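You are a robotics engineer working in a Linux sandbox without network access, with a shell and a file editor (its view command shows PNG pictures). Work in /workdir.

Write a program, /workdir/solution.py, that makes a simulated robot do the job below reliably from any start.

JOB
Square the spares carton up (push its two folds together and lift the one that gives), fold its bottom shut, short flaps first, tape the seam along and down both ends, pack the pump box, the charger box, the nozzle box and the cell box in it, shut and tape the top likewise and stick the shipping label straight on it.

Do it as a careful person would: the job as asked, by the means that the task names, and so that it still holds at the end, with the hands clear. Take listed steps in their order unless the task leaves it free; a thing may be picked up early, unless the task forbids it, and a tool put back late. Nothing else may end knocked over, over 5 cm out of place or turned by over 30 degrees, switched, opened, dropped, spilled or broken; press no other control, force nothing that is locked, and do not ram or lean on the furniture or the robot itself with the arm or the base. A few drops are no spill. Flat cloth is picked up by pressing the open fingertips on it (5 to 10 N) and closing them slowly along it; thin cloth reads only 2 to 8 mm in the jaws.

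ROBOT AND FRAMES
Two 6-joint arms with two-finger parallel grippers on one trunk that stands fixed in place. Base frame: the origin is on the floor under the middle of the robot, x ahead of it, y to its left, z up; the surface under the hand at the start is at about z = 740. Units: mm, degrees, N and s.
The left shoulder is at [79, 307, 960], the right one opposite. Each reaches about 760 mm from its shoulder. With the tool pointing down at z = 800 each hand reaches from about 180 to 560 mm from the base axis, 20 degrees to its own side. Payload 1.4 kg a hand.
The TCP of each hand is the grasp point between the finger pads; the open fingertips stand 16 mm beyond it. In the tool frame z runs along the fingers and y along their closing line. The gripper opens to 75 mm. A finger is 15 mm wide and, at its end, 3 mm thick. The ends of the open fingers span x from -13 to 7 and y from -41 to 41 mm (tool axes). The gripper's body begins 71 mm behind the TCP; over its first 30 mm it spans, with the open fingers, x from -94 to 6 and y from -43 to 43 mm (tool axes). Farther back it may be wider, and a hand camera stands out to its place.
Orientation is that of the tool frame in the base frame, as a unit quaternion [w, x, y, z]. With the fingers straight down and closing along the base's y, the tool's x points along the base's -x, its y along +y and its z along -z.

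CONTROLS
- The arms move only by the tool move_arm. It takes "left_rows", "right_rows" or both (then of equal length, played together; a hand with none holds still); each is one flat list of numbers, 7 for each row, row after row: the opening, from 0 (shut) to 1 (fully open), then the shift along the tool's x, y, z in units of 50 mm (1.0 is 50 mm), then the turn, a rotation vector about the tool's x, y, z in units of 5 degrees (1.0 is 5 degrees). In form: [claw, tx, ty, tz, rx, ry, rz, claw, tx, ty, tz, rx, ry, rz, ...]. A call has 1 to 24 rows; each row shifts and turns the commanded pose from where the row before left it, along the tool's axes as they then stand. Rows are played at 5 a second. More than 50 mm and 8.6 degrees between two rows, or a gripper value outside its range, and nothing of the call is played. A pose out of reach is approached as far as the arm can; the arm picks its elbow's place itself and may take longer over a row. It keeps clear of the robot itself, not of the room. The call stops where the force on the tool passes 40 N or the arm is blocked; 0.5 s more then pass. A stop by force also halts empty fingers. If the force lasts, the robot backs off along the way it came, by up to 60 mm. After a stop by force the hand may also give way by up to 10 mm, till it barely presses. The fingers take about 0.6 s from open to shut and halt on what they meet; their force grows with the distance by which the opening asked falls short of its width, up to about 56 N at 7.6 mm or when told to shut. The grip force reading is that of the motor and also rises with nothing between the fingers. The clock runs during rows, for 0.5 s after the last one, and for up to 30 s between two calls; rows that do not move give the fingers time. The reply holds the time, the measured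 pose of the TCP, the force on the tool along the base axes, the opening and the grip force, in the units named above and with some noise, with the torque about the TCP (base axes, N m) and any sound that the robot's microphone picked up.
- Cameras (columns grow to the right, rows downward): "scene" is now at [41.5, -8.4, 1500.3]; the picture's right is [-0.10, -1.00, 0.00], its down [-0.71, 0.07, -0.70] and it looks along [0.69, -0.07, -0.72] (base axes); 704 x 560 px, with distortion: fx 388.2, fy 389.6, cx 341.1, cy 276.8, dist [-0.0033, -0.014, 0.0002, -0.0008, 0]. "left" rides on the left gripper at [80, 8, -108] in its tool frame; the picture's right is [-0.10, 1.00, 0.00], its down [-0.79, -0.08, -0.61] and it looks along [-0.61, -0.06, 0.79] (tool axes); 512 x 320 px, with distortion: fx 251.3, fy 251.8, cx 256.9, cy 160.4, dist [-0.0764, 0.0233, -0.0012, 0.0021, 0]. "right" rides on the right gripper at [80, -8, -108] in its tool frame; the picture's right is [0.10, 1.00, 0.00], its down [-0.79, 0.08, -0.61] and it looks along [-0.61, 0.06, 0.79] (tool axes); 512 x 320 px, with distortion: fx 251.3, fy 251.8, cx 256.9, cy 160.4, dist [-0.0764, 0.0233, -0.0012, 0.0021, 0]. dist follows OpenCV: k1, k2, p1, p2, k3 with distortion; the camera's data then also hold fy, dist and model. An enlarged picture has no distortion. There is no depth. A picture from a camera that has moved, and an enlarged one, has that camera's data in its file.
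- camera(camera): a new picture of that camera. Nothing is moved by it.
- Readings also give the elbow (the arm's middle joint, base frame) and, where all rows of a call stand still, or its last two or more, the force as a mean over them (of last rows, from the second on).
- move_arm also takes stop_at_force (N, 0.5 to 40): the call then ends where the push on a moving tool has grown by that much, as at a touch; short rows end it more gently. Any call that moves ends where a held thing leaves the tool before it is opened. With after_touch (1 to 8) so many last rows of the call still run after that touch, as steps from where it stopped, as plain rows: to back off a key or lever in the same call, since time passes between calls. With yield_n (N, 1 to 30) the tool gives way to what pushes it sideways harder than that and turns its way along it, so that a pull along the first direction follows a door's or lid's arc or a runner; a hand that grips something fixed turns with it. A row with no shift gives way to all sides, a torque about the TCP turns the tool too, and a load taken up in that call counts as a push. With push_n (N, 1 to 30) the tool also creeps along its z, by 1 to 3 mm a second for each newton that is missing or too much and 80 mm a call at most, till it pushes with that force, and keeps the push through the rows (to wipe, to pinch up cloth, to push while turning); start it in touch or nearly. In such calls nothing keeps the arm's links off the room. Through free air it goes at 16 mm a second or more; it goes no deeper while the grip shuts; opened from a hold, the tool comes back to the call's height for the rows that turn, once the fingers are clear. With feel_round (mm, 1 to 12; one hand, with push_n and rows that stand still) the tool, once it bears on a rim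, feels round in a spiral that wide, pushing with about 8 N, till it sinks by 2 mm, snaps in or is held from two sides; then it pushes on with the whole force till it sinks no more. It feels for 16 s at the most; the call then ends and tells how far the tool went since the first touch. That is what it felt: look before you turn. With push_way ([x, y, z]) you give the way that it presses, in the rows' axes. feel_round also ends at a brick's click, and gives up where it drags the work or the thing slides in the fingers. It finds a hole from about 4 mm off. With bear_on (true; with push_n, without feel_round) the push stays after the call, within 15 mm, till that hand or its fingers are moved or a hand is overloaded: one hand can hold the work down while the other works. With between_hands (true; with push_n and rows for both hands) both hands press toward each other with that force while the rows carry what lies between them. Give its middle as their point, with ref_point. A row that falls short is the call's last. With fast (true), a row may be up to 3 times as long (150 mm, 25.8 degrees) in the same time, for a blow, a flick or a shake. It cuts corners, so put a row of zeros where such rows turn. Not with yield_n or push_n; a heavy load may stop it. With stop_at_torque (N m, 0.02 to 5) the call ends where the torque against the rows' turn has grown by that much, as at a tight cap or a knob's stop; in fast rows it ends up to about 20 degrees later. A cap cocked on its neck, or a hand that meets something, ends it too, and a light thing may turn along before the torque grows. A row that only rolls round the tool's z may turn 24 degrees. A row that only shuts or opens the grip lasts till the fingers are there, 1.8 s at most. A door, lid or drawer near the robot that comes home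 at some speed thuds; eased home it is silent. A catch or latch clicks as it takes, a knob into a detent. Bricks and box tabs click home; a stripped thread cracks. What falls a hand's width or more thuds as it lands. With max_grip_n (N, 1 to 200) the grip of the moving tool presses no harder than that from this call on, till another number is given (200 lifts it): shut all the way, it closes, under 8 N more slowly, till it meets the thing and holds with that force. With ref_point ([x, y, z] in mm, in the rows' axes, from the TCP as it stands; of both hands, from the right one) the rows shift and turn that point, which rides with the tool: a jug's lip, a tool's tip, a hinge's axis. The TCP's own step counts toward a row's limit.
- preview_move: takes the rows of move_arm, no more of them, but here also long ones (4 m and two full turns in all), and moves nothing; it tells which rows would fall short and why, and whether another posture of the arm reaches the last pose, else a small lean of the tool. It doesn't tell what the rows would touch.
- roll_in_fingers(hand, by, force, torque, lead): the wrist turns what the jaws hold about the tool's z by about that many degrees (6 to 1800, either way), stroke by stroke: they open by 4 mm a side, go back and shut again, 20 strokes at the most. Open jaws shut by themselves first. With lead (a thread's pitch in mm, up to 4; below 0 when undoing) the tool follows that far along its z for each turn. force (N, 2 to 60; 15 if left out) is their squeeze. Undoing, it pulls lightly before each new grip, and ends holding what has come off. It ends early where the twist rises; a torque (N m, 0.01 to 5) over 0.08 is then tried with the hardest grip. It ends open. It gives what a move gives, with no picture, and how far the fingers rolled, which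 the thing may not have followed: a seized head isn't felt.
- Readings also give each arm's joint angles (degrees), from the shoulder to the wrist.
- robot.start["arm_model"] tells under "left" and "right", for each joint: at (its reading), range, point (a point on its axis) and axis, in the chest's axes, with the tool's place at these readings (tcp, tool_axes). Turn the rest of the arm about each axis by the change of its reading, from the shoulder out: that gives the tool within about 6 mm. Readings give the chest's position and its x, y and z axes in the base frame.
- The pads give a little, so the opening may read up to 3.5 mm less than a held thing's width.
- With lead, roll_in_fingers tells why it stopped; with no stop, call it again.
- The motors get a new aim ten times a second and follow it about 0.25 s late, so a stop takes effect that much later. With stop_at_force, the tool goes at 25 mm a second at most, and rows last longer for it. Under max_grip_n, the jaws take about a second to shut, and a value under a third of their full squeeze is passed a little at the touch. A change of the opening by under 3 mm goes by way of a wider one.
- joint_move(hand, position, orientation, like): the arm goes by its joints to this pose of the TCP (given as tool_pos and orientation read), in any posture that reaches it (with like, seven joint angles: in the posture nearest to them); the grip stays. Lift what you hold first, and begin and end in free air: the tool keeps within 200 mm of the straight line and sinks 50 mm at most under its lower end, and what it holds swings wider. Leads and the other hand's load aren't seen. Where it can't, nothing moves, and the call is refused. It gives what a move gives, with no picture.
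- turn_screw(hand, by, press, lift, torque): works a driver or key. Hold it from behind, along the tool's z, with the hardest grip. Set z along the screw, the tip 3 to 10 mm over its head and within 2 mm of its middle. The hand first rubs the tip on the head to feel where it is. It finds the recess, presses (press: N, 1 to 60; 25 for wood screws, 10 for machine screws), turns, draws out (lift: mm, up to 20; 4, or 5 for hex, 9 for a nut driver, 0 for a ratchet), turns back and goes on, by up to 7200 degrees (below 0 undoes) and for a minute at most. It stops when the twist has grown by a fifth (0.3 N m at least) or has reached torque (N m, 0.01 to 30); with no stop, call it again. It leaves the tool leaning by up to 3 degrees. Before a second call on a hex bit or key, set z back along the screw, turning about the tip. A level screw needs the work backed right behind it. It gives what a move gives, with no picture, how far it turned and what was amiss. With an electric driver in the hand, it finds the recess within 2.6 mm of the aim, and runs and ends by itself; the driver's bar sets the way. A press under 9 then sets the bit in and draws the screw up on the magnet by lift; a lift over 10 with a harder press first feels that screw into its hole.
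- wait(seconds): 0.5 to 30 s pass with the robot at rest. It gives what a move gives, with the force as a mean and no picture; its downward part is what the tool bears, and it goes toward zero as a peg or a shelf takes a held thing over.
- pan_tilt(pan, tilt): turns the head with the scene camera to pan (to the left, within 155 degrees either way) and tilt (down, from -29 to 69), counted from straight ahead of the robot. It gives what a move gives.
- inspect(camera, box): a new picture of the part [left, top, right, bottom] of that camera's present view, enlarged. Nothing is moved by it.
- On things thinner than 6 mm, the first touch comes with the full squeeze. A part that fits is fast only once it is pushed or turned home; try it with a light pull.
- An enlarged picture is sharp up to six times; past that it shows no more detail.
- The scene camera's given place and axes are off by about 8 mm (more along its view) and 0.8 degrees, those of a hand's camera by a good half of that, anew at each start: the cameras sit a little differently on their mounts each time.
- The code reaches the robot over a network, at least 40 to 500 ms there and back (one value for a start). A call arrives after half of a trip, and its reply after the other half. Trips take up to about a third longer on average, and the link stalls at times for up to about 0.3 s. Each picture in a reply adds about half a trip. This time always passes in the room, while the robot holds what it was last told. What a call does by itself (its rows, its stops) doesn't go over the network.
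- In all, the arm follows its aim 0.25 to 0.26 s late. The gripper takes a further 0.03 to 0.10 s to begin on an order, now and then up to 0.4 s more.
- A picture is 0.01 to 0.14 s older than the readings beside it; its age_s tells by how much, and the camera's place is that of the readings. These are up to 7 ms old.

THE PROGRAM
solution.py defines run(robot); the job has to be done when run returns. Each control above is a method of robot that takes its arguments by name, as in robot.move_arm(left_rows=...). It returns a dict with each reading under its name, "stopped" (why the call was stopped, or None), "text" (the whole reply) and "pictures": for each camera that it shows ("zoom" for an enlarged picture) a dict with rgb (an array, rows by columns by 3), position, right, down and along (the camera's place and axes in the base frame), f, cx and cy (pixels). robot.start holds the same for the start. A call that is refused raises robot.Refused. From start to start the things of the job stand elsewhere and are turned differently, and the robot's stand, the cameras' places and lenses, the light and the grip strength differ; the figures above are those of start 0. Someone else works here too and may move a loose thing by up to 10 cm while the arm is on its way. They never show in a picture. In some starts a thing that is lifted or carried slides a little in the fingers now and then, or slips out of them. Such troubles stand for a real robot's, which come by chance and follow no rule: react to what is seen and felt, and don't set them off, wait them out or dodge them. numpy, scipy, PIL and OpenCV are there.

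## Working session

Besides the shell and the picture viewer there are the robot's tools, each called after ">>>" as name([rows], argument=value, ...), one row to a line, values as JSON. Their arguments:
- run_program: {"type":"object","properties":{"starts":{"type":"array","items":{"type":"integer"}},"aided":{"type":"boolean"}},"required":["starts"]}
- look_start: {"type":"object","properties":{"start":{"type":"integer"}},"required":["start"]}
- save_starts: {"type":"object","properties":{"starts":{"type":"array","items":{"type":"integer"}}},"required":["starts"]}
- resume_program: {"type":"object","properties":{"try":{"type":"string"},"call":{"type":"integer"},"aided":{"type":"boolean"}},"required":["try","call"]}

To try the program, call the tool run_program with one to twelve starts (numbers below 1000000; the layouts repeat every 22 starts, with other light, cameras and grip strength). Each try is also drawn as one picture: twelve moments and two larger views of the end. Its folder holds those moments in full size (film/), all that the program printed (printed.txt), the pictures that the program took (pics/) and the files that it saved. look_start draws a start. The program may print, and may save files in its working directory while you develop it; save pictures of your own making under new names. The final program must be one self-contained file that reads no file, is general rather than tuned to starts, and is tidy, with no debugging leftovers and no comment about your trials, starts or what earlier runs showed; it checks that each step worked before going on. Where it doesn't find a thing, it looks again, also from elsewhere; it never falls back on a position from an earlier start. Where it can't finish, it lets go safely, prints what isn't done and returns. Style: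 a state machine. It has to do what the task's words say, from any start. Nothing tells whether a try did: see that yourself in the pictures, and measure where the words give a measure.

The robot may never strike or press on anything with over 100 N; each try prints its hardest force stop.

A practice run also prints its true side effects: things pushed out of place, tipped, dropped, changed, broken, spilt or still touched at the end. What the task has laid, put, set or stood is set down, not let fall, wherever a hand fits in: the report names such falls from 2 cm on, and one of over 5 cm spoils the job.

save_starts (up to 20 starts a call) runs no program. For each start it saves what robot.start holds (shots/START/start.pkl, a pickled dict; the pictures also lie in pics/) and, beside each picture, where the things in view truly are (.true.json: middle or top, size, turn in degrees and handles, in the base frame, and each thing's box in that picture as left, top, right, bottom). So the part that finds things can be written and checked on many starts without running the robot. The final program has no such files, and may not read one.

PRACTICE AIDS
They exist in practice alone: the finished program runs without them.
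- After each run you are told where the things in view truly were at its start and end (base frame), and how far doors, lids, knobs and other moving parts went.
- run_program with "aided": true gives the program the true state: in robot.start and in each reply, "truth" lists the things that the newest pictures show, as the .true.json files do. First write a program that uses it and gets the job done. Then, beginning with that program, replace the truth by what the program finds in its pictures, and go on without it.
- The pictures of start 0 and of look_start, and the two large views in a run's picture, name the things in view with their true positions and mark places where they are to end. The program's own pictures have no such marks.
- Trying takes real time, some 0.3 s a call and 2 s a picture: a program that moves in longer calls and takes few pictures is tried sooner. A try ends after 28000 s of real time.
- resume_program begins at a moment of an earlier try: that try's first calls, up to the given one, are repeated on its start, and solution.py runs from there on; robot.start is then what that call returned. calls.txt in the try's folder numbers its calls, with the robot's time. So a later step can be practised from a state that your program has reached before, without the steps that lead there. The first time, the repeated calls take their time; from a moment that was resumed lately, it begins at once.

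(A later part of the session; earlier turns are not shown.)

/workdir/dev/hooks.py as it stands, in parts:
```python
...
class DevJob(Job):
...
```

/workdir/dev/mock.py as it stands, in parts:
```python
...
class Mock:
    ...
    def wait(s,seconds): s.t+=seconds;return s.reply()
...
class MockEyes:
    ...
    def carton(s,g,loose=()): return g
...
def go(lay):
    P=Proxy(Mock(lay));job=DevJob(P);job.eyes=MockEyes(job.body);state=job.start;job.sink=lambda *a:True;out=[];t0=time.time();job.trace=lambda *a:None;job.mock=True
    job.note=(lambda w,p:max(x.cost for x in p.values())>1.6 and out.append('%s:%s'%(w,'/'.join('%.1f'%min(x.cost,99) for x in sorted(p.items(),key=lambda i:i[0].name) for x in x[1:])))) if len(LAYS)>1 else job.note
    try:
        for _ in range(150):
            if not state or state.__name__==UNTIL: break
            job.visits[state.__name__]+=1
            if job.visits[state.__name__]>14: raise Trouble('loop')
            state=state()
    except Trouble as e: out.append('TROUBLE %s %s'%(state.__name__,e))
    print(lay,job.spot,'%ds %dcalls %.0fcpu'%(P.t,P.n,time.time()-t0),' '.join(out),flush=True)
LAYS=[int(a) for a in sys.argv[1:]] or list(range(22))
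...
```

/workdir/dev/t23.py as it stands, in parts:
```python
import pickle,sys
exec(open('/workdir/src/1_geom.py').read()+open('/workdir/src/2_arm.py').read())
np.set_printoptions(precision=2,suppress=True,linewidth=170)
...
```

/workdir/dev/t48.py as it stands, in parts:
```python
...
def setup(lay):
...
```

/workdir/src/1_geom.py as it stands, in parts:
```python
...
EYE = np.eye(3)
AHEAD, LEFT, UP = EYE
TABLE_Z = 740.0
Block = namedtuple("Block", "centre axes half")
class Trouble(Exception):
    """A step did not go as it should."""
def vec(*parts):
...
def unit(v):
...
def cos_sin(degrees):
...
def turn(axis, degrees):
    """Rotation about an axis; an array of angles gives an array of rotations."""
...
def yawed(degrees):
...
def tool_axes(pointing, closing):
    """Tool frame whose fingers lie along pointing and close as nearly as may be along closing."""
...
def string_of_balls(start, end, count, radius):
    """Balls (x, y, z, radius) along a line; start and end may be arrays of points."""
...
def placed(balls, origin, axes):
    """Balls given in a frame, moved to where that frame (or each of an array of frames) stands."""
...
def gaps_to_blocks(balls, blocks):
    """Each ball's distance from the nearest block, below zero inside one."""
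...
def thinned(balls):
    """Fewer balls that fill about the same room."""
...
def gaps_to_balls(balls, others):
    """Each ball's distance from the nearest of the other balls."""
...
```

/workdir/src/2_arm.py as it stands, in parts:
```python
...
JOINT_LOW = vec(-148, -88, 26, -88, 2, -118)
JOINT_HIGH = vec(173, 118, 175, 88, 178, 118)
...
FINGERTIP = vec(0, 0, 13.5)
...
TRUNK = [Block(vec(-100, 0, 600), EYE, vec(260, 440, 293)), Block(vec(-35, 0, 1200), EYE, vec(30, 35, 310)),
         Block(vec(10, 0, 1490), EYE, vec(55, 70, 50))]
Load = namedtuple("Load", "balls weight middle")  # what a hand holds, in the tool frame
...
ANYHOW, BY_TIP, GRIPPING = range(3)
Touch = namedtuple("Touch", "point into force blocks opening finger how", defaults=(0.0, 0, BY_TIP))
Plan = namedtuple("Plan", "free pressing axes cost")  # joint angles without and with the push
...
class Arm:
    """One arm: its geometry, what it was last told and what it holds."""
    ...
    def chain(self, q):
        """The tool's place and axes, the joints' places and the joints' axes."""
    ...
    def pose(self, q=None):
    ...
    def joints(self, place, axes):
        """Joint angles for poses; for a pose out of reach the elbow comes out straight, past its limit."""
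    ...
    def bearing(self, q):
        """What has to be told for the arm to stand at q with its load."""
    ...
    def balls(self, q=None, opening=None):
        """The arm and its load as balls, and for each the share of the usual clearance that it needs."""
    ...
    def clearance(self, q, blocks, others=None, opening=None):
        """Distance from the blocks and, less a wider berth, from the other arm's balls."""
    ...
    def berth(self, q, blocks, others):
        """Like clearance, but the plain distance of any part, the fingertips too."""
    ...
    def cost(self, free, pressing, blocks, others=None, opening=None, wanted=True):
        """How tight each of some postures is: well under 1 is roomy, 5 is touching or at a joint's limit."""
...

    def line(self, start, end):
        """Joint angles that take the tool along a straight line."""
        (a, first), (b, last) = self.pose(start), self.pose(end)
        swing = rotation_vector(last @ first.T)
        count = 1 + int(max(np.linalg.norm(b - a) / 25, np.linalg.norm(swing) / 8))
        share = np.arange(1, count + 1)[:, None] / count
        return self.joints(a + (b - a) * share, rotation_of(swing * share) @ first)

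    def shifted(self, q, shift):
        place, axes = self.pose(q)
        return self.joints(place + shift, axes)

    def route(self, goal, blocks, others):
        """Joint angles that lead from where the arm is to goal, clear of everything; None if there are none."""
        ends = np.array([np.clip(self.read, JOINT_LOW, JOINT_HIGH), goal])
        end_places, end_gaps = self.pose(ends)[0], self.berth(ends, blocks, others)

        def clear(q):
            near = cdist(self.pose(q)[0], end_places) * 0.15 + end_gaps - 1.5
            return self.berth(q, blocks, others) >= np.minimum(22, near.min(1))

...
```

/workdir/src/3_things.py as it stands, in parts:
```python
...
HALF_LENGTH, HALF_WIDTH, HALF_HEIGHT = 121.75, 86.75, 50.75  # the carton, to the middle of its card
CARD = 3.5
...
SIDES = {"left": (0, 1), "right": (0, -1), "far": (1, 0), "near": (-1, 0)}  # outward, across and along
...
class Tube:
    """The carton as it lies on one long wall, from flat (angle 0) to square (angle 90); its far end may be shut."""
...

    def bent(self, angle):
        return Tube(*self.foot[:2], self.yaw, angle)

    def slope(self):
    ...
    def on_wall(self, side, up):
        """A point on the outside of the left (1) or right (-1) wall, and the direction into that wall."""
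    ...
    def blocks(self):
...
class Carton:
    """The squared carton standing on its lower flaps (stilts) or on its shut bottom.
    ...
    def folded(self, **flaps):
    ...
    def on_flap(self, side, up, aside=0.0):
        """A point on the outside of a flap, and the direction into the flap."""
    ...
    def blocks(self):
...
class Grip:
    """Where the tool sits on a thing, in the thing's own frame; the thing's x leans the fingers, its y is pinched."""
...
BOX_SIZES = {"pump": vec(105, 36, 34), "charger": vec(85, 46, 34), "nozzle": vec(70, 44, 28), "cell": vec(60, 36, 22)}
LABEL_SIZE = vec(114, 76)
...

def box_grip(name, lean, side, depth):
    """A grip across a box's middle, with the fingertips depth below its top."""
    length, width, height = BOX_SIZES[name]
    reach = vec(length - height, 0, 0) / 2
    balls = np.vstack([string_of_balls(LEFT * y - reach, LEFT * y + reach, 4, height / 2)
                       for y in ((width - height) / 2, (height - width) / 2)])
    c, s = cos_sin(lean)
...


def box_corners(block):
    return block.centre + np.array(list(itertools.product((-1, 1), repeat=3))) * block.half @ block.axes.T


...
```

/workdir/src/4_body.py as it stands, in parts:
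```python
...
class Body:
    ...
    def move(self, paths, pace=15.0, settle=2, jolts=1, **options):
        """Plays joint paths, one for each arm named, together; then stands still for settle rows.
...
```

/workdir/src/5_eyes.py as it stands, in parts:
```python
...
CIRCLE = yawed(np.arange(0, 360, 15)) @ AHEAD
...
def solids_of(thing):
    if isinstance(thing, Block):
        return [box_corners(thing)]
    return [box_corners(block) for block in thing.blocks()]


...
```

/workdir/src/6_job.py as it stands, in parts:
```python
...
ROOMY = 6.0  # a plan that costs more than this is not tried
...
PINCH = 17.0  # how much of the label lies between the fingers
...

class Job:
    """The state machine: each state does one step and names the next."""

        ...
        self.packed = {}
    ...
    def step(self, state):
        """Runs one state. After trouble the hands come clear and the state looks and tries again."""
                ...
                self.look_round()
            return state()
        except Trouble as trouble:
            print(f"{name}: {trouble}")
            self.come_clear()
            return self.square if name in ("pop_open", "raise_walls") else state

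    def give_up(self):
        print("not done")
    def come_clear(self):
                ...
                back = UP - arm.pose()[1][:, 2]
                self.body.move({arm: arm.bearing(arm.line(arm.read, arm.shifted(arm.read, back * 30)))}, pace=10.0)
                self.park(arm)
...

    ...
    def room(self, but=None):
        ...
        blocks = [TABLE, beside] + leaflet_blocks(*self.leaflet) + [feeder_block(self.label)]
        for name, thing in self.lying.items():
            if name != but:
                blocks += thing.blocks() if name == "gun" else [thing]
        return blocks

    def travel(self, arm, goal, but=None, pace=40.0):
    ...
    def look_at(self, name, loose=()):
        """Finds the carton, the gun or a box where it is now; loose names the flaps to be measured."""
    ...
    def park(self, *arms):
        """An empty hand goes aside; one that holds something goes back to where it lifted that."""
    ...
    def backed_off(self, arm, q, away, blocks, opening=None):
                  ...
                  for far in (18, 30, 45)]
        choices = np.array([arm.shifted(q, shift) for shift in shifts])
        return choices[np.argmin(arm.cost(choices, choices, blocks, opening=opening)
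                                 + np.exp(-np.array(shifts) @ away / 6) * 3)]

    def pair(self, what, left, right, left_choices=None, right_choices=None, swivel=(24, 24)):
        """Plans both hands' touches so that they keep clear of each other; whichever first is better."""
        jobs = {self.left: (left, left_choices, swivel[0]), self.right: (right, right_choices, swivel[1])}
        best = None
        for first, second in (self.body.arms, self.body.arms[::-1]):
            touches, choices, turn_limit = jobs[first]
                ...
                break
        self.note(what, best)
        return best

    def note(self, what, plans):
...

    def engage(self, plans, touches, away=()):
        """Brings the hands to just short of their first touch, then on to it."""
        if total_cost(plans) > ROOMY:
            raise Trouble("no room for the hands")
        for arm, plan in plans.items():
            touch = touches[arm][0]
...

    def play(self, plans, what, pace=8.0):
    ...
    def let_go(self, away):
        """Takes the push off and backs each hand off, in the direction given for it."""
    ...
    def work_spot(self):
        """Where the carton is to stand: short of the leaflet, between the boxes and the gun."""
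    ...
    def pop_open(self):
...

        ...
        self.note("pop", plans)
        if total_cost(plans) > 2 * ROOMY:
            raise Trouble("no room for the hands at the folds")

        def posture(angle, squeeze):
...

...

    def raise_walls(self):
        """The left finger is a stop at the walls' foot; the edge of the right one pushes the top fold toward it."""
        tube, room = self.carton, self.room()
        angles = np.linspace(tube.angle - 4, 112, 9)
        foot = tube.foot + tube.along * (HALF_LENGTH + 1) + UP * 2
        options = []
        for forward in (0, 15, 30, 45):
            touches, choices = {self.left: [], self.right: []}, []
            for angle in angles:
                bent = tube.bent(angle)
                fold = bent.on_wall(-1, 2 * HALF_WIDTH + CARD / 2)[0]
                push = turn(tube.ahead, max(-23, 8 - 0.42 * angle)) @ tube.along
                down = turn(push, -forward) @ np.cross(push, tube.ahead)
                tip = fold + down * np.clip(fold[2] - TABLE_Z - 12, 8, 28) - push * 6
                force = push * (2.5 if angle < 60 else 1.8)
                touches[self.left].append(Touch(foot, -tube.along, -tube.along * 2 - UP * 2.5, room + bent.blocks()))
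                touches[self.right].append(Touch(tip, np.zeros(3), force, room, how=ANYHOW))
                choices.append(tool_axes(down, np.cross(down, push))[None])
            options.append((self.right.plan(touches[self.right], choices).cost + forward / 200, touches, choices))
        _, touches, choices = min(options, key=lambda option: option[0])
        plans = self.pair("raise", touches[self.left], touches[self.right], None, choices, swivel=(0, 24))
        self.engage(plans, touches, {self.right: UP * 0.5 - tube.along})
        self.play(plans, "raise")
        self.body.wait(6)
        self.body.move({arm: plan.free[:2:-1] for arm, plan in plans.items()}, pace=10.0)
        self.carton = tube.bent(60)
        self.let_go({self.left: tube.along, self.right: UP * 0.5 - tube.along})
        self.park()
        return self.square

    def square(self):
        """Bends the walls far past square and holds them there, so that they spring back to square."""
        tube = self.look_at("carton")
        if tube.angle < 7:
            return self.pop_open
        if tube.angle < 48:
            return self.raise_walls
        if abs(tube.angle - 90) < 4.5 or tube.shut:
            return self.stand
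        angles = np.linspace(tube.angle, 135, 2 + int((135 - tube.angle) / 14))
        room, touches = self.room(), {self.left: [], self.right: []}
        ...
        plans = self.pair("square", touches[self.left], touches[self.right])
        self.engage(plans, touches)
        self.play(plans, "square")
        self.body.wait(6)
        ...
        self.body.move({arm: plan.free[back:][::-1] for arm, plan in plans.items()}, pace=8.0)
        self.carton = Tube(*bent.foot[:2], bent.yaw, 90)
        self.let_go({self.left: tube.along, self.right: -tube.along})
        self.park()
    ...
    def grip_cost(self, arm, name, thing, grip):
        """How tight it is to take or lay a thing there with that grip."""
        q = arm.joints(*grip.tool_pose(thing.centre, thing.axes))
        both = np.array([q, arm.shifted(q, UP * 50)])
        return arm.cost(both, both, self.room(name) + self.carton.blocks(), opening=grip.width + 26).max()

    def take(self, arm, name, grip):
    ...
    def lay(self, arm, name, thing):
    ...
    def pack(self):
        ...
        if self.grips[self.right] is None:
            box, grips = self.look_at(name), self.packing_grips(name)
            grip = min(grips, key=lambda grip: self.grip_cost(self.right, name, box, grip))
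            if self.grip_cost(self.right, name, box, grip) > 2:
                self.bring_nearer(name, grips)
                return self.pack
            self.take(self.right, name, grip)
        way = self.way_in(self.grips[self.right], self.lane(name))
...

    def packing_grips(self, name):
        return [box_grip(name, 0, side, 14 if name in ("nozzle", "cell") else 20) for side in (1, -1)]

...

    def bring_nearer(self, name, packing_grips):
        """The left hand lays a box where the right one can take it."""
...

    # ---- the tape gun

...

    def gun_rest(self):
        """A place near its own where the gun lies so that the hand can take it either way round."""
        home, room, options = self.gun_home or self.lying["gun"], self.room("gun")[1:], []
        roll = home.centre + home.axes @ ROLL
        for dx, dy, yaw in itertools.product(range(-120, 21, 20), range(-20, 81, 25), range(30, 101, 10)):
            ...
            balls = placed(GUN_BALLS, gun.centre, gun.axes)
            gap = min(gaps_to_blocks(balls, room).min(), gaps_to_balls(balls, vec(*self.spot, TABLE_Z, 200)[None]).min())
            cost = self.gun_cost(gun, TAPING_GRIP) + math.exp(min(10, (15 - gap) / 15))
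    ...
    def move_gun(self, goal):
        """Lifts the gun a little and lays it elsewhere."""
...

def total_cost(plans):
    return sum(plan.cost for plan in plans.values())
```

```bash
cd /workdir; export OMP_NUM_THREADS=1 OPENBLAS_NUM_THREADS=1; python3 - <<'E'
p='src/6_job.py';s=open(p).read()
a=s.index('    def raise_walls');b=s.index('    def square(self)')
s=s[:a]+'''    def raise_walls(self):
        """The left finger is a stop at the walls' foot; the edge of the right one pushes the top fold toward it.

        The walls come to lean over the left hand, so that one shoves the carton away from the boxes meanwhile.
        """
        tube, room = self.carton, self.room()
        angles = np.linspace(tube.angle - 4, 112, 9)

        def plan(shove):
            tubes = [tube.bent(angle, np.interp(angle, (45, 100), (0, shove))) for angle in angles]
            touches = {self.left: [], self.right: []}
            pushes = [turn(tube.ahead, max(-23, 8 - 0.42 * angle)) @ tube.along for angle in angles]
            for bent in tubes:
                foot = bent.foot + tube.along * (HALF_LENGTH + 1) + UP * 2
                force = -tube.along * 2 - UP * np.interp(bent.angle, (40, 55), (2.5, 0.3))
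                touches[self.left].append(Touch(foot, -tube.along, force, room + bent.blocks()))
            options = []
            for forward in (0, 15, 30, 45):
                downs = [turn(push, -forward) @ np.cross(push, tube.ahead) for push in pushes]
                edge = []
                for bent, push, down in zip(tubes, pushes, downs):
                    fold = bent.on_wall(-1, 2 * HALF_WIDTH + CARD / 2)[0]
                    tip = fold + down * np.clip(fold[2] - TABLE_Z - 12, 8, 28) - push * 6
                    edge.append(Touch(tip, np.zeros(3), push * (2.5 if bent.angle < 60 else 1.8), room, how=ANYHOW))
                choices = [tool_axes(down, np.cross(down, push))[None] for push, down in zip(pushes, downs)]
                options.append((self.right.plan(edge, choices).cost + forward / 200, edge, choices))
            _, touches[self.right], choices = min(options, key=lambda option: option[0])
            return self.pair("raise", touches[self.left], touches[self.right], None, choices), touches, shove

        plans, touches, shove = roomiest(plan, (30, 70, 110))
        self.engage(plans, touches, {self.right: UP * 0.5 - tube.along})
        self.play(plans, "raise")
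        self.body.wait(6)
        self.body.move({self.right: plans[self.right].free[:4:-1]}, pace=10.0)
        self.carton = tube.bent(60, shove)
        self.let_go({self.left: tube.along, self.right: UP * 0.5 - tube.along})
        self.park()
        return self.square

'''+s[b:]
a=s.index('        angles = np.linspace(tube.angle, 135');b=s.index('        self.engage(plans, touches)\n        self.play(plans, "square")')
s=s[:a]+'''        angles, room = np.linspace(tube.angle, 135, 2 + int((135 - tube.angle) / 14)), self.room()

        def plan(shove):
            touches = {self.left: [], self.right: []}
            for angle, share in zip(angles, np.linspace(0, 1, len(angles))):
                bent = tube.bent(angle, shove * share, tube.yaw * share / 2)
                (low, into_left), (high, into_right) = bent.on_wall(1, 80), bent.on_wall(-1, 158)
                force = unit(low - high) * 4.0 * min(1, 0.2 + share * 2)
                touches[self.left].append(Touch(low, into_left, -force, room + bent.blocks()))
                touches[self.right].append(Touch(high, into_right, force, room + bent.blocks()))
            for run in touches.values():
                run.append(run[-1]._replace(force=run[-1].force * 2.5))
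            return self.pair("square", touches[self.left], touches[self.right]), touches, bent

        to_the_spot = tube.foot[1] - self.work_spot()[1]
        plans, touches, bent = roomiest(plan, sorted((-30, 10, 50), key=lambda shove: abs(shove - to_the_spot)))
'''+s[b:]
s=s.replace("self.carton = Tube(*bent.foot[:2], bent.yaw, 90)","self.carton = bent.bent(90)")
a=s.index('        best = None\n        for aside in (0, 30, -30)');b=s.index('        self.engage(plans, touches)\n        done =')
s=s[:a]+'''
        def plan(aside):
            touches = {arm: [] for arm in sides}
            for share in np.linspace(0, 1, 7):
                bent = carton.folded(**{side: carton.flaps[side] + (angles - carton.flaps[side]) * share
                                        for side in sides.values()})
                for arm, side in sides.items():
                    point, into = bent.on_flap(side, up, aside)
                    force = into * moment / up * 1000 * min(1, 0.15 + share * 3)
                    touches[arm].append(Touch(point, into, force, room + bent.blocks()))
            return self.pair("fold", touches[self.left], touches[self.right]), touches

        plans, touches = roomiest(plan, (0, 30, -30))
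'''+s[b:]
s=s.replace('''def total_cost(plans):
    return sum(plan.cost for plan in plans.values())
''','''def total_cost(plans):
    return sum(plan.cost for plan in plans.values())


def roomiest(plan, variants):
    """Plans variants until one is roomy, else takes the best; plan gives the hands' plans first."""
    tried = []
    for variant in variants:
        tried.append(plan(variant))
        if total_cost(tried[-1][0]) < 1:
            break
    return min(tried, key=lambda result: total_cost(result[0]))
''')
s=s.replace('''        self.note(what, best)
        return best
''','''        self.what = what
        return best
''').replace('''        if total_cost(plans) > ROOMY:
            raise Trouble("no room for the hands")
''','''        self.note(getattr(self, "what", ""), plans); self.what = ""
        if total_cost(plans) > ROOMY:
            raise Trouble("no room for the hands")
''')
open(p,'w').write(s)
p='src/3_things.py';s=open(p).read()
s=s.replace('''    def bent(self, angle):
        return Tube(*self.foot[:2], self.yaw, angle)
''','''    def bent(self, angle, shove=0.0, swivel=0.0):
        """The same at another angle, shoved and swivelled to the right."""
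        return Tube(*(self.foot - self.along * shove)[:2], self.yaw - swivel, angle)
''')
open(p,'w').write(s)
E
python3 dev/build.py UNTIL=fold_short; timeout 570 python3 dev/mock.py > /tmp/mock.txt 2>&1; sort -n /tmp/mock.txt | cut -c1-220
```

```text
0 [ 420. -280.] 332s 113calls 9cpu carry:0.0/99.0 TROUBLE stand no room for the hands
1 [ 387. -150.] 362s 129calls 8cpu 
2 None 162s 57calls 2cpu pop:13.1/0.4 TROUBLE pop_open no room for the hands at the folds
3 [ 420. -200.] 374s 132calls 4cpu 
4 [ 340. -160.] 373s 132calls 9cpu pop:1.2/4.5 carry:0.1/3.4
5 [ 447. -150.] 379s 132calls 6cpu carry:0.1/2.2
6 [ 439. -150.] 373s 130calls 6cpu 
7 [ 420. -170.] 374s 132calls 4cpu 
8 [ 420. -270.] 327s 112calls 6cpu carry:0.0/99.0 TROUBLE stand no room for the hands
9 [ 462. -210.] 378s 132calls 7cpu pop:2.2/0.2 raise:2.4/0.0 carry:0.0/3.5
10 None 203s 70calls 3cpu pop:0.5/4.7 raise:1.0/99.0 TROUBLE raise_walls no room for the hands
11 [ 420. -150.] 354s 124calls 3cpu 
12 [ 420. -150.] 373s 132calls 6cpu 
13 [ 420. -160.] 372s 132calls 8cpu carry:0.0/2.0
14 None 162s 56calls 1cpu pop:16.3/0.3 TROUBLE pop_open no room for the hands at the folds
15 [ 420. -200.] 375s 132calls 5cpu 
16 [ 420. -180.] 376s 133calls 4cpu 
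17 [ 334. -150.] 363s 127calls 7cpu 
18 [ 394. -150.] 366s 128calls 6cpu 
19 [ 394. -200.] 378s 133calls 7cpu carry:0.1/2.6
20 [ 420. -220.] 329s 112calls 6cpu carry:0.0/99.0 TROUBLE stand no room for the hands
21 [ 454. -150.] 383s 133calls 6cpu raise:4.2/0.0
```

```bash
cd /workdir; export OMP_NUM_THREADS=1 OPENBLAS_NUM_THREADS=1; python3 - <<'E'
p='src/6_job.py';s=open(p).read()
def rep(a,b,n=1):
    global s
    assert s.count(a)>=1,a
    s=s.replace(a,b)
def cut(a,b,new):
    global s
    i=s.index(a);j=s.index(b,i);s=s[:i]+new+s[j:]
# raise: aside
rep('''        def plan(shove):
            tubes =''','''        def plan(shove, aside):
            tubes =''')
rep("foot = bent.foot + tube.along * (HALF_LENGTH + 1) + UP * 2","foot = bent.foot + tube.along * (HALF_LENGTH + 1) + tube.ahead * aside + UP * 2")
rep("fold = bent.on_wall(-1, 2 * HALF_WIDTH + CARD / 2)[0]\n                    tip","fold = bent.on_wall(-1, 2 * HALF_WIDTH + CARD / 2)[0] + tube.ahead * aside\n                    tip")
rep("roomiest(plan, (30, 70, 110))","roomiest(plan, itertools.product((30, 70, 110), (0, -34, 34)))")
rep("roomiest(plan, sorted((-30, 10, 50), key=lambda shove: abs(shove - to_the_spot)))","roomiest(plan, zip(np.clip(to_the_spot - 20, -90, 50) + vec(0, 35, 70)))")
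rep("roomiest(plan, (0, 30, -30))","roomiest(plan, zip((0, 30, -30)))")
rep("tried.append(plan(variant))","tried.append(plan(*variant))")
# in the way
rep('''class Job:
''','''class InTheWay(Trouble):
    """The gun or a box lies where the hands, given as balls, have to go."""

    def __init__(self, name, balls):
        super().__init__(f"the {name} is in the way")
        self.name, self.balls = name, balls


class Job:
''')
rep('''            return state()
        except Trouble''','''            try:
                return state()
            except InTheWay as trouble:
                print(f"{name}: {trouble}")
                self.make_way(trouble.name, trouble.balls)
                return state
        except Trouble''')
rep('''        for name, thing in self.lying.items():
            if name != but:
                blocks += thing.blocks() if name == "gun" else [thing]
        return blocks
''','''        return blocks + [block for name, thing in self.lying.items() if name != but for block in blocks_of(thing)]

    def need_room(self, plans, limit=ROOMY):
        """Makes sure that plans are roomy enough to be tried."""
        gaps = {name: min(arm.clearance(plan.free, blocks_of(thing), opening=0).min() for arm, plan in plans.items())
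                for name, thing in self.lying.items()}
        tightest = min(gaps, key=gaps.get, default=None)
        if tightest and gaps[tightest] < (4 if total_cost(plans) < limit else 12) and self.may_move(tightest):
            raise InTheWay(tightest, thinned(np.vstack([arm.balls(plan.free, 0)[0] for arm, plan in plans.items()])))
        if total_cost(plans) > limit:
            raise Trouble("no room for the hands")

    def may_move(self, name):
        return self.visits["moving the " + name] < 2 and not any(self.grips.values())
''')
rep('''        if total_cost(plans) > ROOMY:
            raise Trouble("no room for the hands")
        for arm, plan''','''        self.need_room(plans)
        for arm, plan''')
rep('''        if total_cost(plans) > 2 * ROOMY:
            raise Trouble("no room for the hands at the folds")
''','''        self.need_room(plans, 2 * ROOMY)
''')
rep('''        return arm.cost(both, both, self.room(name) + self.carton.blocks(), opening=grip.width + 26).max()
''','''        return arm.cost(both, both, self.room(name) + self.carton.blocks(), opening=grip.width + 26).max(0)
''')
rep('''        """How tight it is to take or lay a thing there with that grip."""''','''        """How tight it is to take or lay a thing there (or at each of many places) with that grip."""''')
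cut('    def bring_nearer','    # ---- the tape gun','''    def make_way(self, name, balls):
        """Lays a thing where it is clear of some balls and of the carton."""
        self.visits["moving the " + name] += 1
        if name == "gun":
            self.move_gun(self.gun_rest(balls))
            return

        def crowding(places):
            gaps = np.minimum(gaps_to_balls(box_balls(places), balls), gaps_to_blocks(box_balls(places), self.carton.blocks()))
            return 3 * np.exp(-gaps.min(-1) / 40)

        self.ferry(name, crowding)

    def free_room(self, name, places):
        """How far a box would lie from other things and from the table's edges, at each of some places."""
        balls, (near, far) = box_balls(places), self.table
        inside = np.minimum(balls[..., :2] - near, far + (40, 0) - balls[..., :2]).min(-1) - balls[..., 3]
        return np.minimum(gaps_to_blocks(balls, self.room(name)[1:] + self.carton.blocks()), inside).min(-1)

    def ferry(self, name, wish):
        """The left hand lays a box elsewhere on the table; wish tells the cost of places."""
        arm, box, (near, far) = self.left, self.lying[name], self.table
        taking = sorted(((self.grip_cost(arm, name, box, grip) + abs(grip.axes[0, 2]) / 3, grip)
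                         for grip in leaning_grips(box)), key=lambda option: option[0])
        if taking[0][0] > 2.5 and self.visits["dragging the " + name] < 3:
            self.drag(name)
            return
        x, y, yaw = np.array(list(itertools.product(np.arange(near[0] + 40, far[0] + 20, 25),
                                                    np.arange(far[1] - 40, far[1] - 500, -25), range(0, 360, 30)))).T
        places = Block(np.column_stack([x, y, 0 * x + box.centre[2]]), yawed(yaw), box.half)
        gaps = self.free_room(name, places)
        free = np.argsort(-gaps)[:max(1, min(1500, (gaps > 8).sum()))]
        costs = np.exp((5 - gaps[free]) / 12) + wish(some_of(places, free))
        places, costs = some_of(places, free[np.argsort(costs)[:150]]), np.sort(costs)[:150]
        costs = np.array([cost + costs + self.grip_cost(arm, name, places, grip) for cost, grip in taking[:4]])
        which, where = np.unravel_index(costs.argmin(), costs.shape)
        grip, place = taking[which][1], some_of(places, where)
        self.note("ferry", {arm: Plan(0, 0, [box.axes @ grip.axes, place.axes @ grip.axes], costs.min())})
        if costs.min() > ROOMY:
            raise Trouble(f"no way to lay the {name} box elsewhere")
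        self.take(arm, name, grip)
        self.lay(arm, name, place)
        self.park(arm)

    def drag(self, name):
        """Presses a fingertip on a box that can't be gripped where it lies, and draws it to where it can."""
        self.visits["dragging the " + name] += 1
        arm, box = self.left, self.lying[name]
        shifts = np.vstack([CIRCLE * far for far in (30, 55, 80, 105, 130)])
        gaps = np.min([self.free_room(name, box._replace(centre=box.centre + shifts * share))
                       for share in (0.25, 0.5, 0.75, 1)], 0)
        goals = box._replace(centre=box.centre + shifts)
        costs = np.min([self.grip_cost(arm, name, goals, grip) for grip in leaning_grips(box)], 0)
        shift = shifts[np.argmin(costs + np.exp(np.minimum(-gaps / 6, 3)) + np.linalg.norm(shifts, axis=1) / 200)]
        top, blocks = box.centre + UP * box.half[2], self.room(name) + self.carton.blocks()
        touches = [Touch(top + shift * share, -UP, unit(shift) * 2 * (share > 0) - UP * 4, blocks, how=GRIPPING)
                   for share in np.linspace(0, 1, 4)]
        plans = {arm: arm.plan(touches)}
        self.what = "drag"
        self.engage(plans, {arm: touches}, but=name)
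        self.play(plans, "drag")
        self.lying[name] = box._replace(centre=box.centre + shift)
        self.let_go({arm: UP})
        self.park(arm)
        self.look_at(name)

''')
rep('''            box, grips = self.look_at(name), self.packing_grips(name)
            grip = min(grips, key=lambda grip: self.grip_cost(self.right, name, box, grip))
            if self.grip_cost(self.right, name, box, grip) > 2:
                self.bring_nearer(name, grips)
''','''            box, grips = self.look_at(name), self.packing_grips(name)
            grip = min(grips, key=lambda grip: self.grip_cost(self.right, name, box, grip))
            if self.grip_cost(self.right, name, box, grip) > 2:
                self.ferry(name, lambda places: np.min([self.grip_cost(self.right, name, places, grip)
                                                        for grip in grips], 0))
''')
rep("def engage(self, plans, touches, away=()):","def engage(self, plans, touches, away=(), but=None):")
rep("        self.need_room(plans)\n        for arm, plan","        self.need_room(plans, but=but)\n        for arm, plan")
rep("def need_room(self, plans, limit=ROOMY):","def need_room(self, plans, limit=ROOMY, but=None):")
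rep("                for name, thing in self.lying.items()}\n        tightest","                for name, thing in self.lying.items() if name != but}\n        tightest")
rep('''return [box_grip(name, 0, side, 14 if name in ("nozzle", "cell") else 20) for side in (1, -1)]''','''return [box_grip(BOX_SIZES[name] / 2, 0, side, 14 if name in ("nozzle", "cell") else 20) for side in (1, -1)]''')
rep('''    def gun_rest(self):
        """A place near its own where the gun lies so that the hand can take it either way round."""
        home, room, options = self.gun_home or self.lying["gun"], self.room("gun")[1:], []
''','''    def gun_rest(self, avoid=None):
        """A place near its own, clear of some balls, where the hand can take the gun either way round."""
        home, room, options = self.gun_home or self.lying["gun"], self.room("gun")[1:] + self.carton.blocks(), []
        avoid = vec(*self.spot, TABLE_Z, 200)[None] if avoid is None else avoid
''')
rep("gaps_to_balls(balls, vec(*self.spot, TABLE_Z, 200)[None]).min())","gaps_to_balls(balls, avoid).min())")
open(p,'w').write(s)
p='src/3_things.py';s=open(p).read()
cut('def box_grip','def box_corners','''def box_balls(box):
    """Balls that fill a box, or a box at each of many places."""
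    length, width, height = box.half
    radius = min(width, height)
    reach = AHEAD * (length - radius)
    return placed(np.vstack([string_of_balls(LEFT * y - reach, LEFT * y + reach, 4, radius)
                             for y in (width - radius, radius - width)]), box.centre, box.axes)


def some_of(places, index):
    return places._replace(centre=places.centre[index], axes=places.axes[index])


def box_grip(half, lean, side, depth):
    """A grip across the middle of a box of that half size, with the fingertips depth below its top."""
    c, s = cos_sin(lean)
    place = UP * (half[2] - depth) - (AHEAD * s - UP * c) * FINGERTIP[2]
    load = Load(box_balls(Block(np.zeros(3), EYE, half)), half.prod() * 8e-5, np.zeros(3))
    return Grip(place, lean, side, 2 * half[1], load)


def leaning_grips(box):
    return [box_grip(box.half, lean, side, 18) for lean in range(-45, 46, 15) for side in (1, -1)]


def blocks_of(thing):
    return [thing] if isinstance(thing, Block) else thing.blocks()


''')
open(p,'w').write(s)
p='src/5_eyes.py';s=open(p).read()
rep('''    if isinstance(thing, Block):
        return [box_corners(thing)]
    return [box_corners(block) for block in thing.blocks()]''','''    return [box_corners(block) for block in blocks_of(thing)]''')
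open(p,'w').write(s)
s=open('dev/mock.py').read()
rep("            state=state()","            try: state=state()\n            except InTheWay as e: out.append('WAY '+e.name);job.make_way(e.name,e.balls)")
rep("max(x.cost for x in p.values())>1.6 and","(max(x.cost for x in p.values())>1.6 or w=='drag') and")
open('dev/mock.py','w').write(s)
E
python3 dev/build.py; timeout 575 python3 dev/mock.py > /tmp/mock.txt 2>&1; sort -n /tmp/mock.txt | cut -c1-220
```

```text
0 [ 420. -250.] 1671s 626calls 41cpu WAY cell drag:0.0 carry:0.0/1.9 drag:0.2 drag:0.8 TROUBLE put_gun_down no way for the left arm
1 [ 387. -150.] 1712s 648calls 61cpu square:1.8/0.1 WAY nozzle square:1.8/0.1 carry:1.6/0.2
2 None 345s 121calls 13cpu pop:13.1/0.4 WAY charger TROUBLE square no way for the left arm
3 [ 420. -200.] 1718s 649calls 35cpu ferry:1.9
4 [ 340. -150.] 737s 273calls 42cpu pop:1.2/4.5 WAY gun WAY pump TROUBLE put_gun_down no way for the left arm
5 [ 447. -150.] 1779s 670calls 48cpu drag:0.2 drag:0.1
6 None 313s 108calls 12cpu TROUBLE square no way for the left arm
7 None 367s 130calls 11cpu WAY nozzle WAY charger TROUBLE square no way for the left arm
8 None 319s 109calls 7cpu TROUBLE square no way for the left arm
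9 [ 462. -160.] 913s 337calls 20cpu pop:2.2/0.2 WAY pump carry:1.6/0.3 ferry:13.5 TROUBLE pack no way to lay the pump box elsewhere
10 None 335s 116calls 12cpu pop:0.5/4.7 WAY gun TROUBLE square no way for the left arm
11 [ 420. -150.] 1705s 644calls 40cpu WAY pump
12 [ 420. -150.] 1726s 654calls 49cpu WAY cell
13 [ 420. -150.] 847s 315calls 20cpu WAY pump WAY cell ferry:99.0 TROUBLE stand no way to lay the cell box elsewhere
14 [ 420. -150.] 1725s 651calls 48cpu pop:16.3/0.3 WAY pump
15 None 316s 109calls 7cpu TROUBLE square no way for the left arm
16 [ 420. -250.] 1580s 594calls 36cpu WAY charger drag:0.1 TROUBLE put_gun_down no way for the left arm
17 [ 334. -150.] 1715s 657calls 72cpu WAY charger stick:81.5/0.0
18 [ 394. -150.] 1689s 637calls 54cpu 
19 None 317s 110calls 16cpu TROUBLE square no way for the left arm
20 None 318s 109calls 11cpu TROUBLE square no way for the left arm
21 [ 454. -150.] 336s 114calls 17cpu TROUBLE stand no way for the right arm
```

```bash
cd /workdir; export OMP_NUM_THREADS=1 OPENBLAS_NUM_THREADS=1; cat > dev/ed.py <<'E'
class Ed:
    def __init__(s,p): s.p='/workdir/'+p;s.s=open(s.p).read()
    def rep(s,a,b):
        assert a in s.s,a
        s.s=s.s.replace(a,b);s.save();return s
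    def cut(s,a,b,new):
        i=s.s.index(a);j=s.s.index(b,i);s.s=s.s[:i]+new+s.s[j:];s.save();return s
    def save(s): open(s.p,'w').write(s.s)
E
python3 - <<'E'
exec(open('dev/ed.py').read())
J=Ed('src/6_job.py')
J.rep('None, choices), touches, shove','None, choices), touches, tubes')
J.rep('plans, touches, shove = roomiest','plans, touches, tubes = roomiest')
J.cut('''        self.body.wait(6)
        self.body.move({self.right: plans[self.right].free[:4:-1]}''','''        self.let_go({self.left: tube.along, self.right: UP * 0.5''','''        self.spring_back(plans, tubes, 60)
''')
J.rep('''    def square(self):''','''    def spring_back(self, plans, tubes, angle):
        """Holds the bent walls for the creases to set, then lets them come back to about that angle."""
        self.body.wait(6)
        back = [self.right.shifted(q, tubes[-1].foot - tube.foot) for q, tube in zip(plans[self.right].free, tubes)
                if tube.angle > max(angle - 18, 70)][::-1]
        self.body.move({self.left: [plans[self.left].free[-1]] * len(back), self.right: back}, pace=8.0)
        self.carton = tubes[-1].bent(angle)

    def square(self):''')
J.rep('''            touches = {self.left: [], self.right: []}
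            for angle, share in zip(angles, np.linspace(0, 1, len(angles))):
                bent = tube.bent(angle, shove * share, tube.yaw * share / 2)
''','''            touches, shares = {self.left: [], self.right: []}, np.linspace(0, 1, len(angles))
            tubes = [tube.bent(angle, shove * share, tube.yaw * share / 2) for angle, share in zip(angles, shares)]
            for bent, share in zip(tubes, shares):
''').rep('touches[self.right]), touches, bent','touches[self.right]), touches, tubes').rep('plans, touches, bent = roomiest','plans, touches, tubes = roomiest')
J.cut('''        self.body.wait(6)
        back = max(0, int(np.searchsorted''','''        self.let_go({self.left: tube.along, self.right: -tube.along})''','''        self.spring_back(plans, tubes, 90)
''')
J.rep('''        if costs.min() > ROOMY:
            raise Trouble(f"no way to lay the {name} box elsewhere")
        self.take(arm, name, grip)
        self.lay(arm, name, place)
        self.park(arm)
''','''        if costs.min() > ROOMY:
            return False
        self.take(arm, name, grip)
        self.lay(arm, name, place)
        self.park(arm)
        return True
''').rep('''            self.drag(name)
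            return
''','''            self.drag(name)
            return True
''').rep('''wish tells the cost of places."""''','''wish tells the cost of places. False if there is none."""''')
J.cut('''            box, grips = self.look_at(name), self.packing_grips(name)''','''            self.take(self.right, name, grip)''','''            box, grips = self.look_at(name), self.packing_grips(name)
            grip = min(grips, key=lambda grip: self.grip_cost(self.right, name, box, grip))
            if self.grip_cost(self.right, name, box, grip) > 2:
                self.bring_nearer(name, grips)
                return self.pack
''')
J.rep('''    def packing_grips(''','''    def bring_nearer(self, name, grips):
        """Lays a box where the right hand can take it, or else takes away the one that lies there."""
        if self.ferry(name, lambda places: np.min([self.grip_cost(self.right, name, places, grip) for grip in grips], 0)):
            return
        others = [other for other in self.lying if other not in (name, "gun") and self.may_move(other)]
        if not others:
            raise Trouble(f"no way to bring the {name} box nearer")
        nearest = min(others, key=lambda other: np.linalg.norm(self.lying[other].centre - self.right.base))
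        raise InTheWay(nearest, vec(*self.right.base[:2], TABLE_Z, 520)[None])

    def packing_grips(''')
J.rep("return 3 * np.exp(-gaps.min(-1) / 40)","return 2 * np.exp(-gaps.min(-1).clip(-40) / 40)")
M=Ed('dev/mock.py')
M.cut("            job.visits[state","    except Trouble as e: out.append('TROUBLE","""            if job.visits[state.__name__]>14: raise Trouble('loop')
            state=job.step(state)
""")
M.rep("    except Trouble as e: out.append('TROUBLE","    except (Trouble,Halt) as e: out.append('TROUBLE")
M.rep("    try:\n        for _ in range(150)","    if len(LAYS)>1: globals()['print']=lambda *a,**k:out.append('<'+' '.join(map(str,a)).replace(' is in the way','').replace('the ','')+'>')\n    try:\n        for _ in range(150)")
M.rep("    print(lay,job.spot,","    __import__('builtins').print(lay,job.spot,")
E
cat > dev/mock_extra.py <<'E'
_route=Arm.route
def route(s,goal,blocks,others):
    r=_route(s,goal,blocks,others)
    if r is None:
        for q in (s.read,goal):
            b=s.balls(q)[0];print(s.name,q.round().astype(int),s.pose(q)[0].round(),'berth %.0f'%s.berth(q,blocks,others),'blocks',[(i,int(g)) for i,k in enumerate(list(blocks)+TRUNK) for g in [gaps_to_blocks(b,[k]).min()] if g<22],len(blocks),'other %.0f'%gaps_to_balls(b,others).min())
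    return r
Arm.route=route
E
python3 dev/build.py UNTIL=lay_down RECOVER=0; timeout 575 python3 dev/mock.py 0 4 8 16 21 2 6 7 10 19  > /tmp/mock.txt 2>&1; sort -n /tmp/mock.txt | cut -c1-420
```

```text
0 [ 420. -250.] 787s 285calls 27cpu <raise_walls: cell> drag:0.0 carry:0.0/1.9
2 [ 420. -250.] 786s 285calls 20cpu pop:13.1/0.4 <pop_open: charger>
4 [ 340. -150.] 737s 273calls 42cpu pop:1.2/4.5 <pop_open: gun> <square: pump> <left [ 33  38  81  62  41 -63] [342.  -6. 892.] berth -1 blocks [(8, 1), (10, 0), (12, 0), (14, 0)] 16 other 45> <left [-75 -25 140   0  90   0] [ 152.  643. 1009.] berth 96 blocks [] 16 other 167> <put_gun_down: no way for left arm> TROUBLE put_gun_down 
6 [ 439. -150.] 739s 270calls 21cpu 
7 [ 420. -190.] 795s 293calls 19cpu <raise_walls: nozzle> <square: charger>
8 [ 420. -270.] 730s 265calls 15cpu carry:0.1/1.8 <left [ 40  63  48  52  46 -25] [ 398. -118.  843.] berth 0 blocks [(8, 0), (10, 3), (12, 0), (14, 0)] 16 other 45> <left [-75 -25 140   0  90   0] [ 152.  643. 1009.] berth 96 blocks [] 16 other 312> <put_gun_down: no way for left arm> TROUBLE put_gun_down 
10 [ 420. -150.] 735s 270calls 22cpu pop:0.5/4.7 <pop_open: gun>
16 [ 420. -250.] 782s 284calls 15cpu <square: charger>
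19 [ 394. -200.] 751s 275calls 26cpu 
21 [ 454. -150.] 337s 114calls 14cpu <right [-75 -25 140   0  90   0] [ 152. -643. 1009.] berth 96 blocks [] 15 other 406> <right [-30  96  14 109  15 -12] [ 503. -373.  833.] berth 20 blocks [(4, 20)] 15 other 335> <stand: no way for right arm> TROUBLE stand 
```

```bash
cd /workdir; export OMP_NUM_THREADS=1 OPENBLAS_NUM_THREADS=1; python3 - <<'E'
exec(open('dev/ed.py').read())
A=Ed('src/2_arm.py')
A.rep('''    def route(self''','''    def nudged(self, q, shift):
        """Like shifted for a short way, but with the wrist kept still."""
        place, _, points, lines = self.chain(q)
        rates = np.cross(lines[:3], place - points[:3]).T
        return q + np.append(np.degrees(np.linalg.solve(rates, shift)), np.zeros(3))

    def route(self''')
A.cut("    def line(self, start, end):","    def shifted(","")
J=Ed('src/6_job.py')
J.rep('''        choices = np.array([arm.shifted(q, shift) for shift in shifts])
        return choices[np.argmin(arm.cost(choices, choices, blocks, opening=opening)
                                 + np.exp(-np.array(shifts) @ away / 6) * 3)]
''','''        choices = np.array([move(q, shift) for move in (arm.shifted, arm.nudged) for shift in shifts])
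        gained, bent = (arm.tip(choices) - arm.tip(q)) @ away, np.abs(choices - q).max(1)
        return choices[np.argmin(arm.cost(choices, choices, blocks, opening=opening) + 3 * np.exp(-gained / 6) + bent / 300)]
''')
J.rep("self.body.move({arm: arm.bearing(arm.line(arm.read, arm.shifted(arm.read, back * 30)))}, pace=10.0)","self.body.move({arm: arm.bearing(arm.nudged(arm.read, back * 30))}, pace=10.0)")
open('dev/mock_extra.py','a').write('''
def play(s,plans,what,pace=8.0):
    for k in range(len(next(iter(plans.values())).free)): s.body.move({a:p.free[k] for a,p in plans.items()},pace=pace)
DevJob.play=play
''')
E
grep -n "\.line(" src/*.py; python3 dev/build.py; cat > dev/t49.py <<'E'
exec(open('/workdir/dev/t48.py').read())
for lay,spot in ((17,(334,-150)),(4,(340,-150)),(8,(420,-270)),(9,(462,-160)),(18,(394,-150))):
  s=setup(lay);s.lying={'gun':s.lying['gun']};left=s.left
  for yaw in (25,33,40):
    s.carton=carton=Carton(*spot,yaw,False,dict.fromkeys(SIDES,90));o=[]
    for aside,pitch,side in itertools.product((-43,43),(24,32),(1,-1)):
        forward, free = -carton.along, LABEL_SIZE[0] - PINCH
        tip = carton.top + carton.across * aside - forward * (LABEL_SIZE[0] / 2 - PINCH)
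        heights = vec(95, 70, 62, 54, 45, 35, 25, 16, 10)
        slack = np.minimum(24, free - np.sqrt(free ** 2 - heights ** 2))
        axes = tool_axes(turn(np.cross(UP, forward), pitch) @ forward, UP * side)
        way = left.joints(tip + heights[:, None] * UP + slack[:, None] * forward - axes @ FINGERTIP, axes)
        way=np.vstack([way,left.shifted(way[-1],-forward*45)])
        pl=np.minimum(way-JOINT_LOW,JOINT_HIGH-way).min(0)
        o.append('%d/%d/%d J%d:%d c%d'%(aside,pitch,side,pl.argmin()+1,pl.min(),left.clearance(way,s.room()+carton.blocks(),opening=0).min()))
    print(lay,yaw,' | '.join(o[::2]),'||',o[1])
E
python3 dev/t49.py
```

```text
17 25 -43/24/1 J3:24 c-33 | -43/32/1 J3:28 c-26 | 43/24/1 J6:23 c2 | 43/32/1 J6:21 c13 || -43/24/-1 J3:25 c-10
17 33 -43/24/1 J3:29 c-40 | -43/32/1 J3:33 c-39 | 43/24/1 J3:24 c2 | 43/32/1 J3:29 c13 || -43/24/-1 J3:24 c-10
17 40 -43/24/1 J3:34 c-48 | -43/32/1 J3:39 c-39 | 43/24/1 J3:25 c1 | 43/32/1 J3:30 c8 || -43/24/-1 J6:21 c-10
4 25 -43/24/1 J3:24 c-27 | -43/32/1 J3:29 c-24 | 43/24/1 J6:22 c2 | 43/32/1 J6:21 c13 || -43/24/-1 J3:26 c-10
4 33 -43/24/1 J3:29 c-40 | -43/32/1 J3:33 c-33 | 43/24/1 J3:25 c2 | 43/32/1 J6:28 c13 || -43/24/-1 J3:25 c-10
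4 40 -43/24/1 J3:35 c-41 | -43/32/1 J3:39 c-39 | 43/24/1 J3:26 c2 | 43/32/1 J3:31 c13 || -43/24/-1 J6:21 c-10
8 25 -43/24/1 J6:28 c2 | -43/32/1 J6:28 c13 | 43/24/1 J6:23 c2 | 43/32/1 J6:22 c13 || -43/24/-1 J6:32 c2
8 33 -43/24/1 J6:32 c2 | -43/32/1 J6:33 c13 | 43/24/1 J6:28 c2 | 43/32/1 J6:28 c13 || -43/24/-1 J6:27 c2
8 40 -43/24/1 J6:36 c2 | -43/32/1 J6:38 c13 | 43/24/1 J6:32 c2 | 43/32/1 J6:33 c13 || -43/24/-1 J6:23 c2
9 25 -43/24/1 J6:22 c2 | -43/32/1 J6:20 c13 | 43/24/1 J6:16 c2 | 43/32/1 J6:13 c13 || -43/24/-1 J6:37 c2
9 33 -43/24/1 J6:28 c2 | -43/32/1 J6:28 c13 | 43/24/1 J6:22 c2 | 43/32/1 J6:20 c13 || -43/24/-1 J6:32 c2
9 40 -43/24/1 J6:32 c2 | -43/32/1 J6:33 c13 | 43/24/1 J6:27 c2 | 43/32/1 J6:27 c13 || -43/24/-1 J6:28 c2
18 25 -43/24/1 J6:26 c2 | -43/32/1 J6:25 c13 | 43/24/1 J6:19 c2 | 43/32/1 J6:17 c13 || -43/24/-1 J4:34 c2
18 33 -43/24/1 J6:31 c2 | -43/32/1 J6:32 c12 | 43/24/1 J6:25 c2 | 43/32/1 J6:24 c13 || -43/24/-1 J6:30 c0
18 40 -43/24/1 J6:35 c0 | -43/32/1 J6:37 c2 | 43/24/1 J6:30 c2 | 43/32/1 J6:30 c13 || -43/24/-1 J6:25 c-8
```

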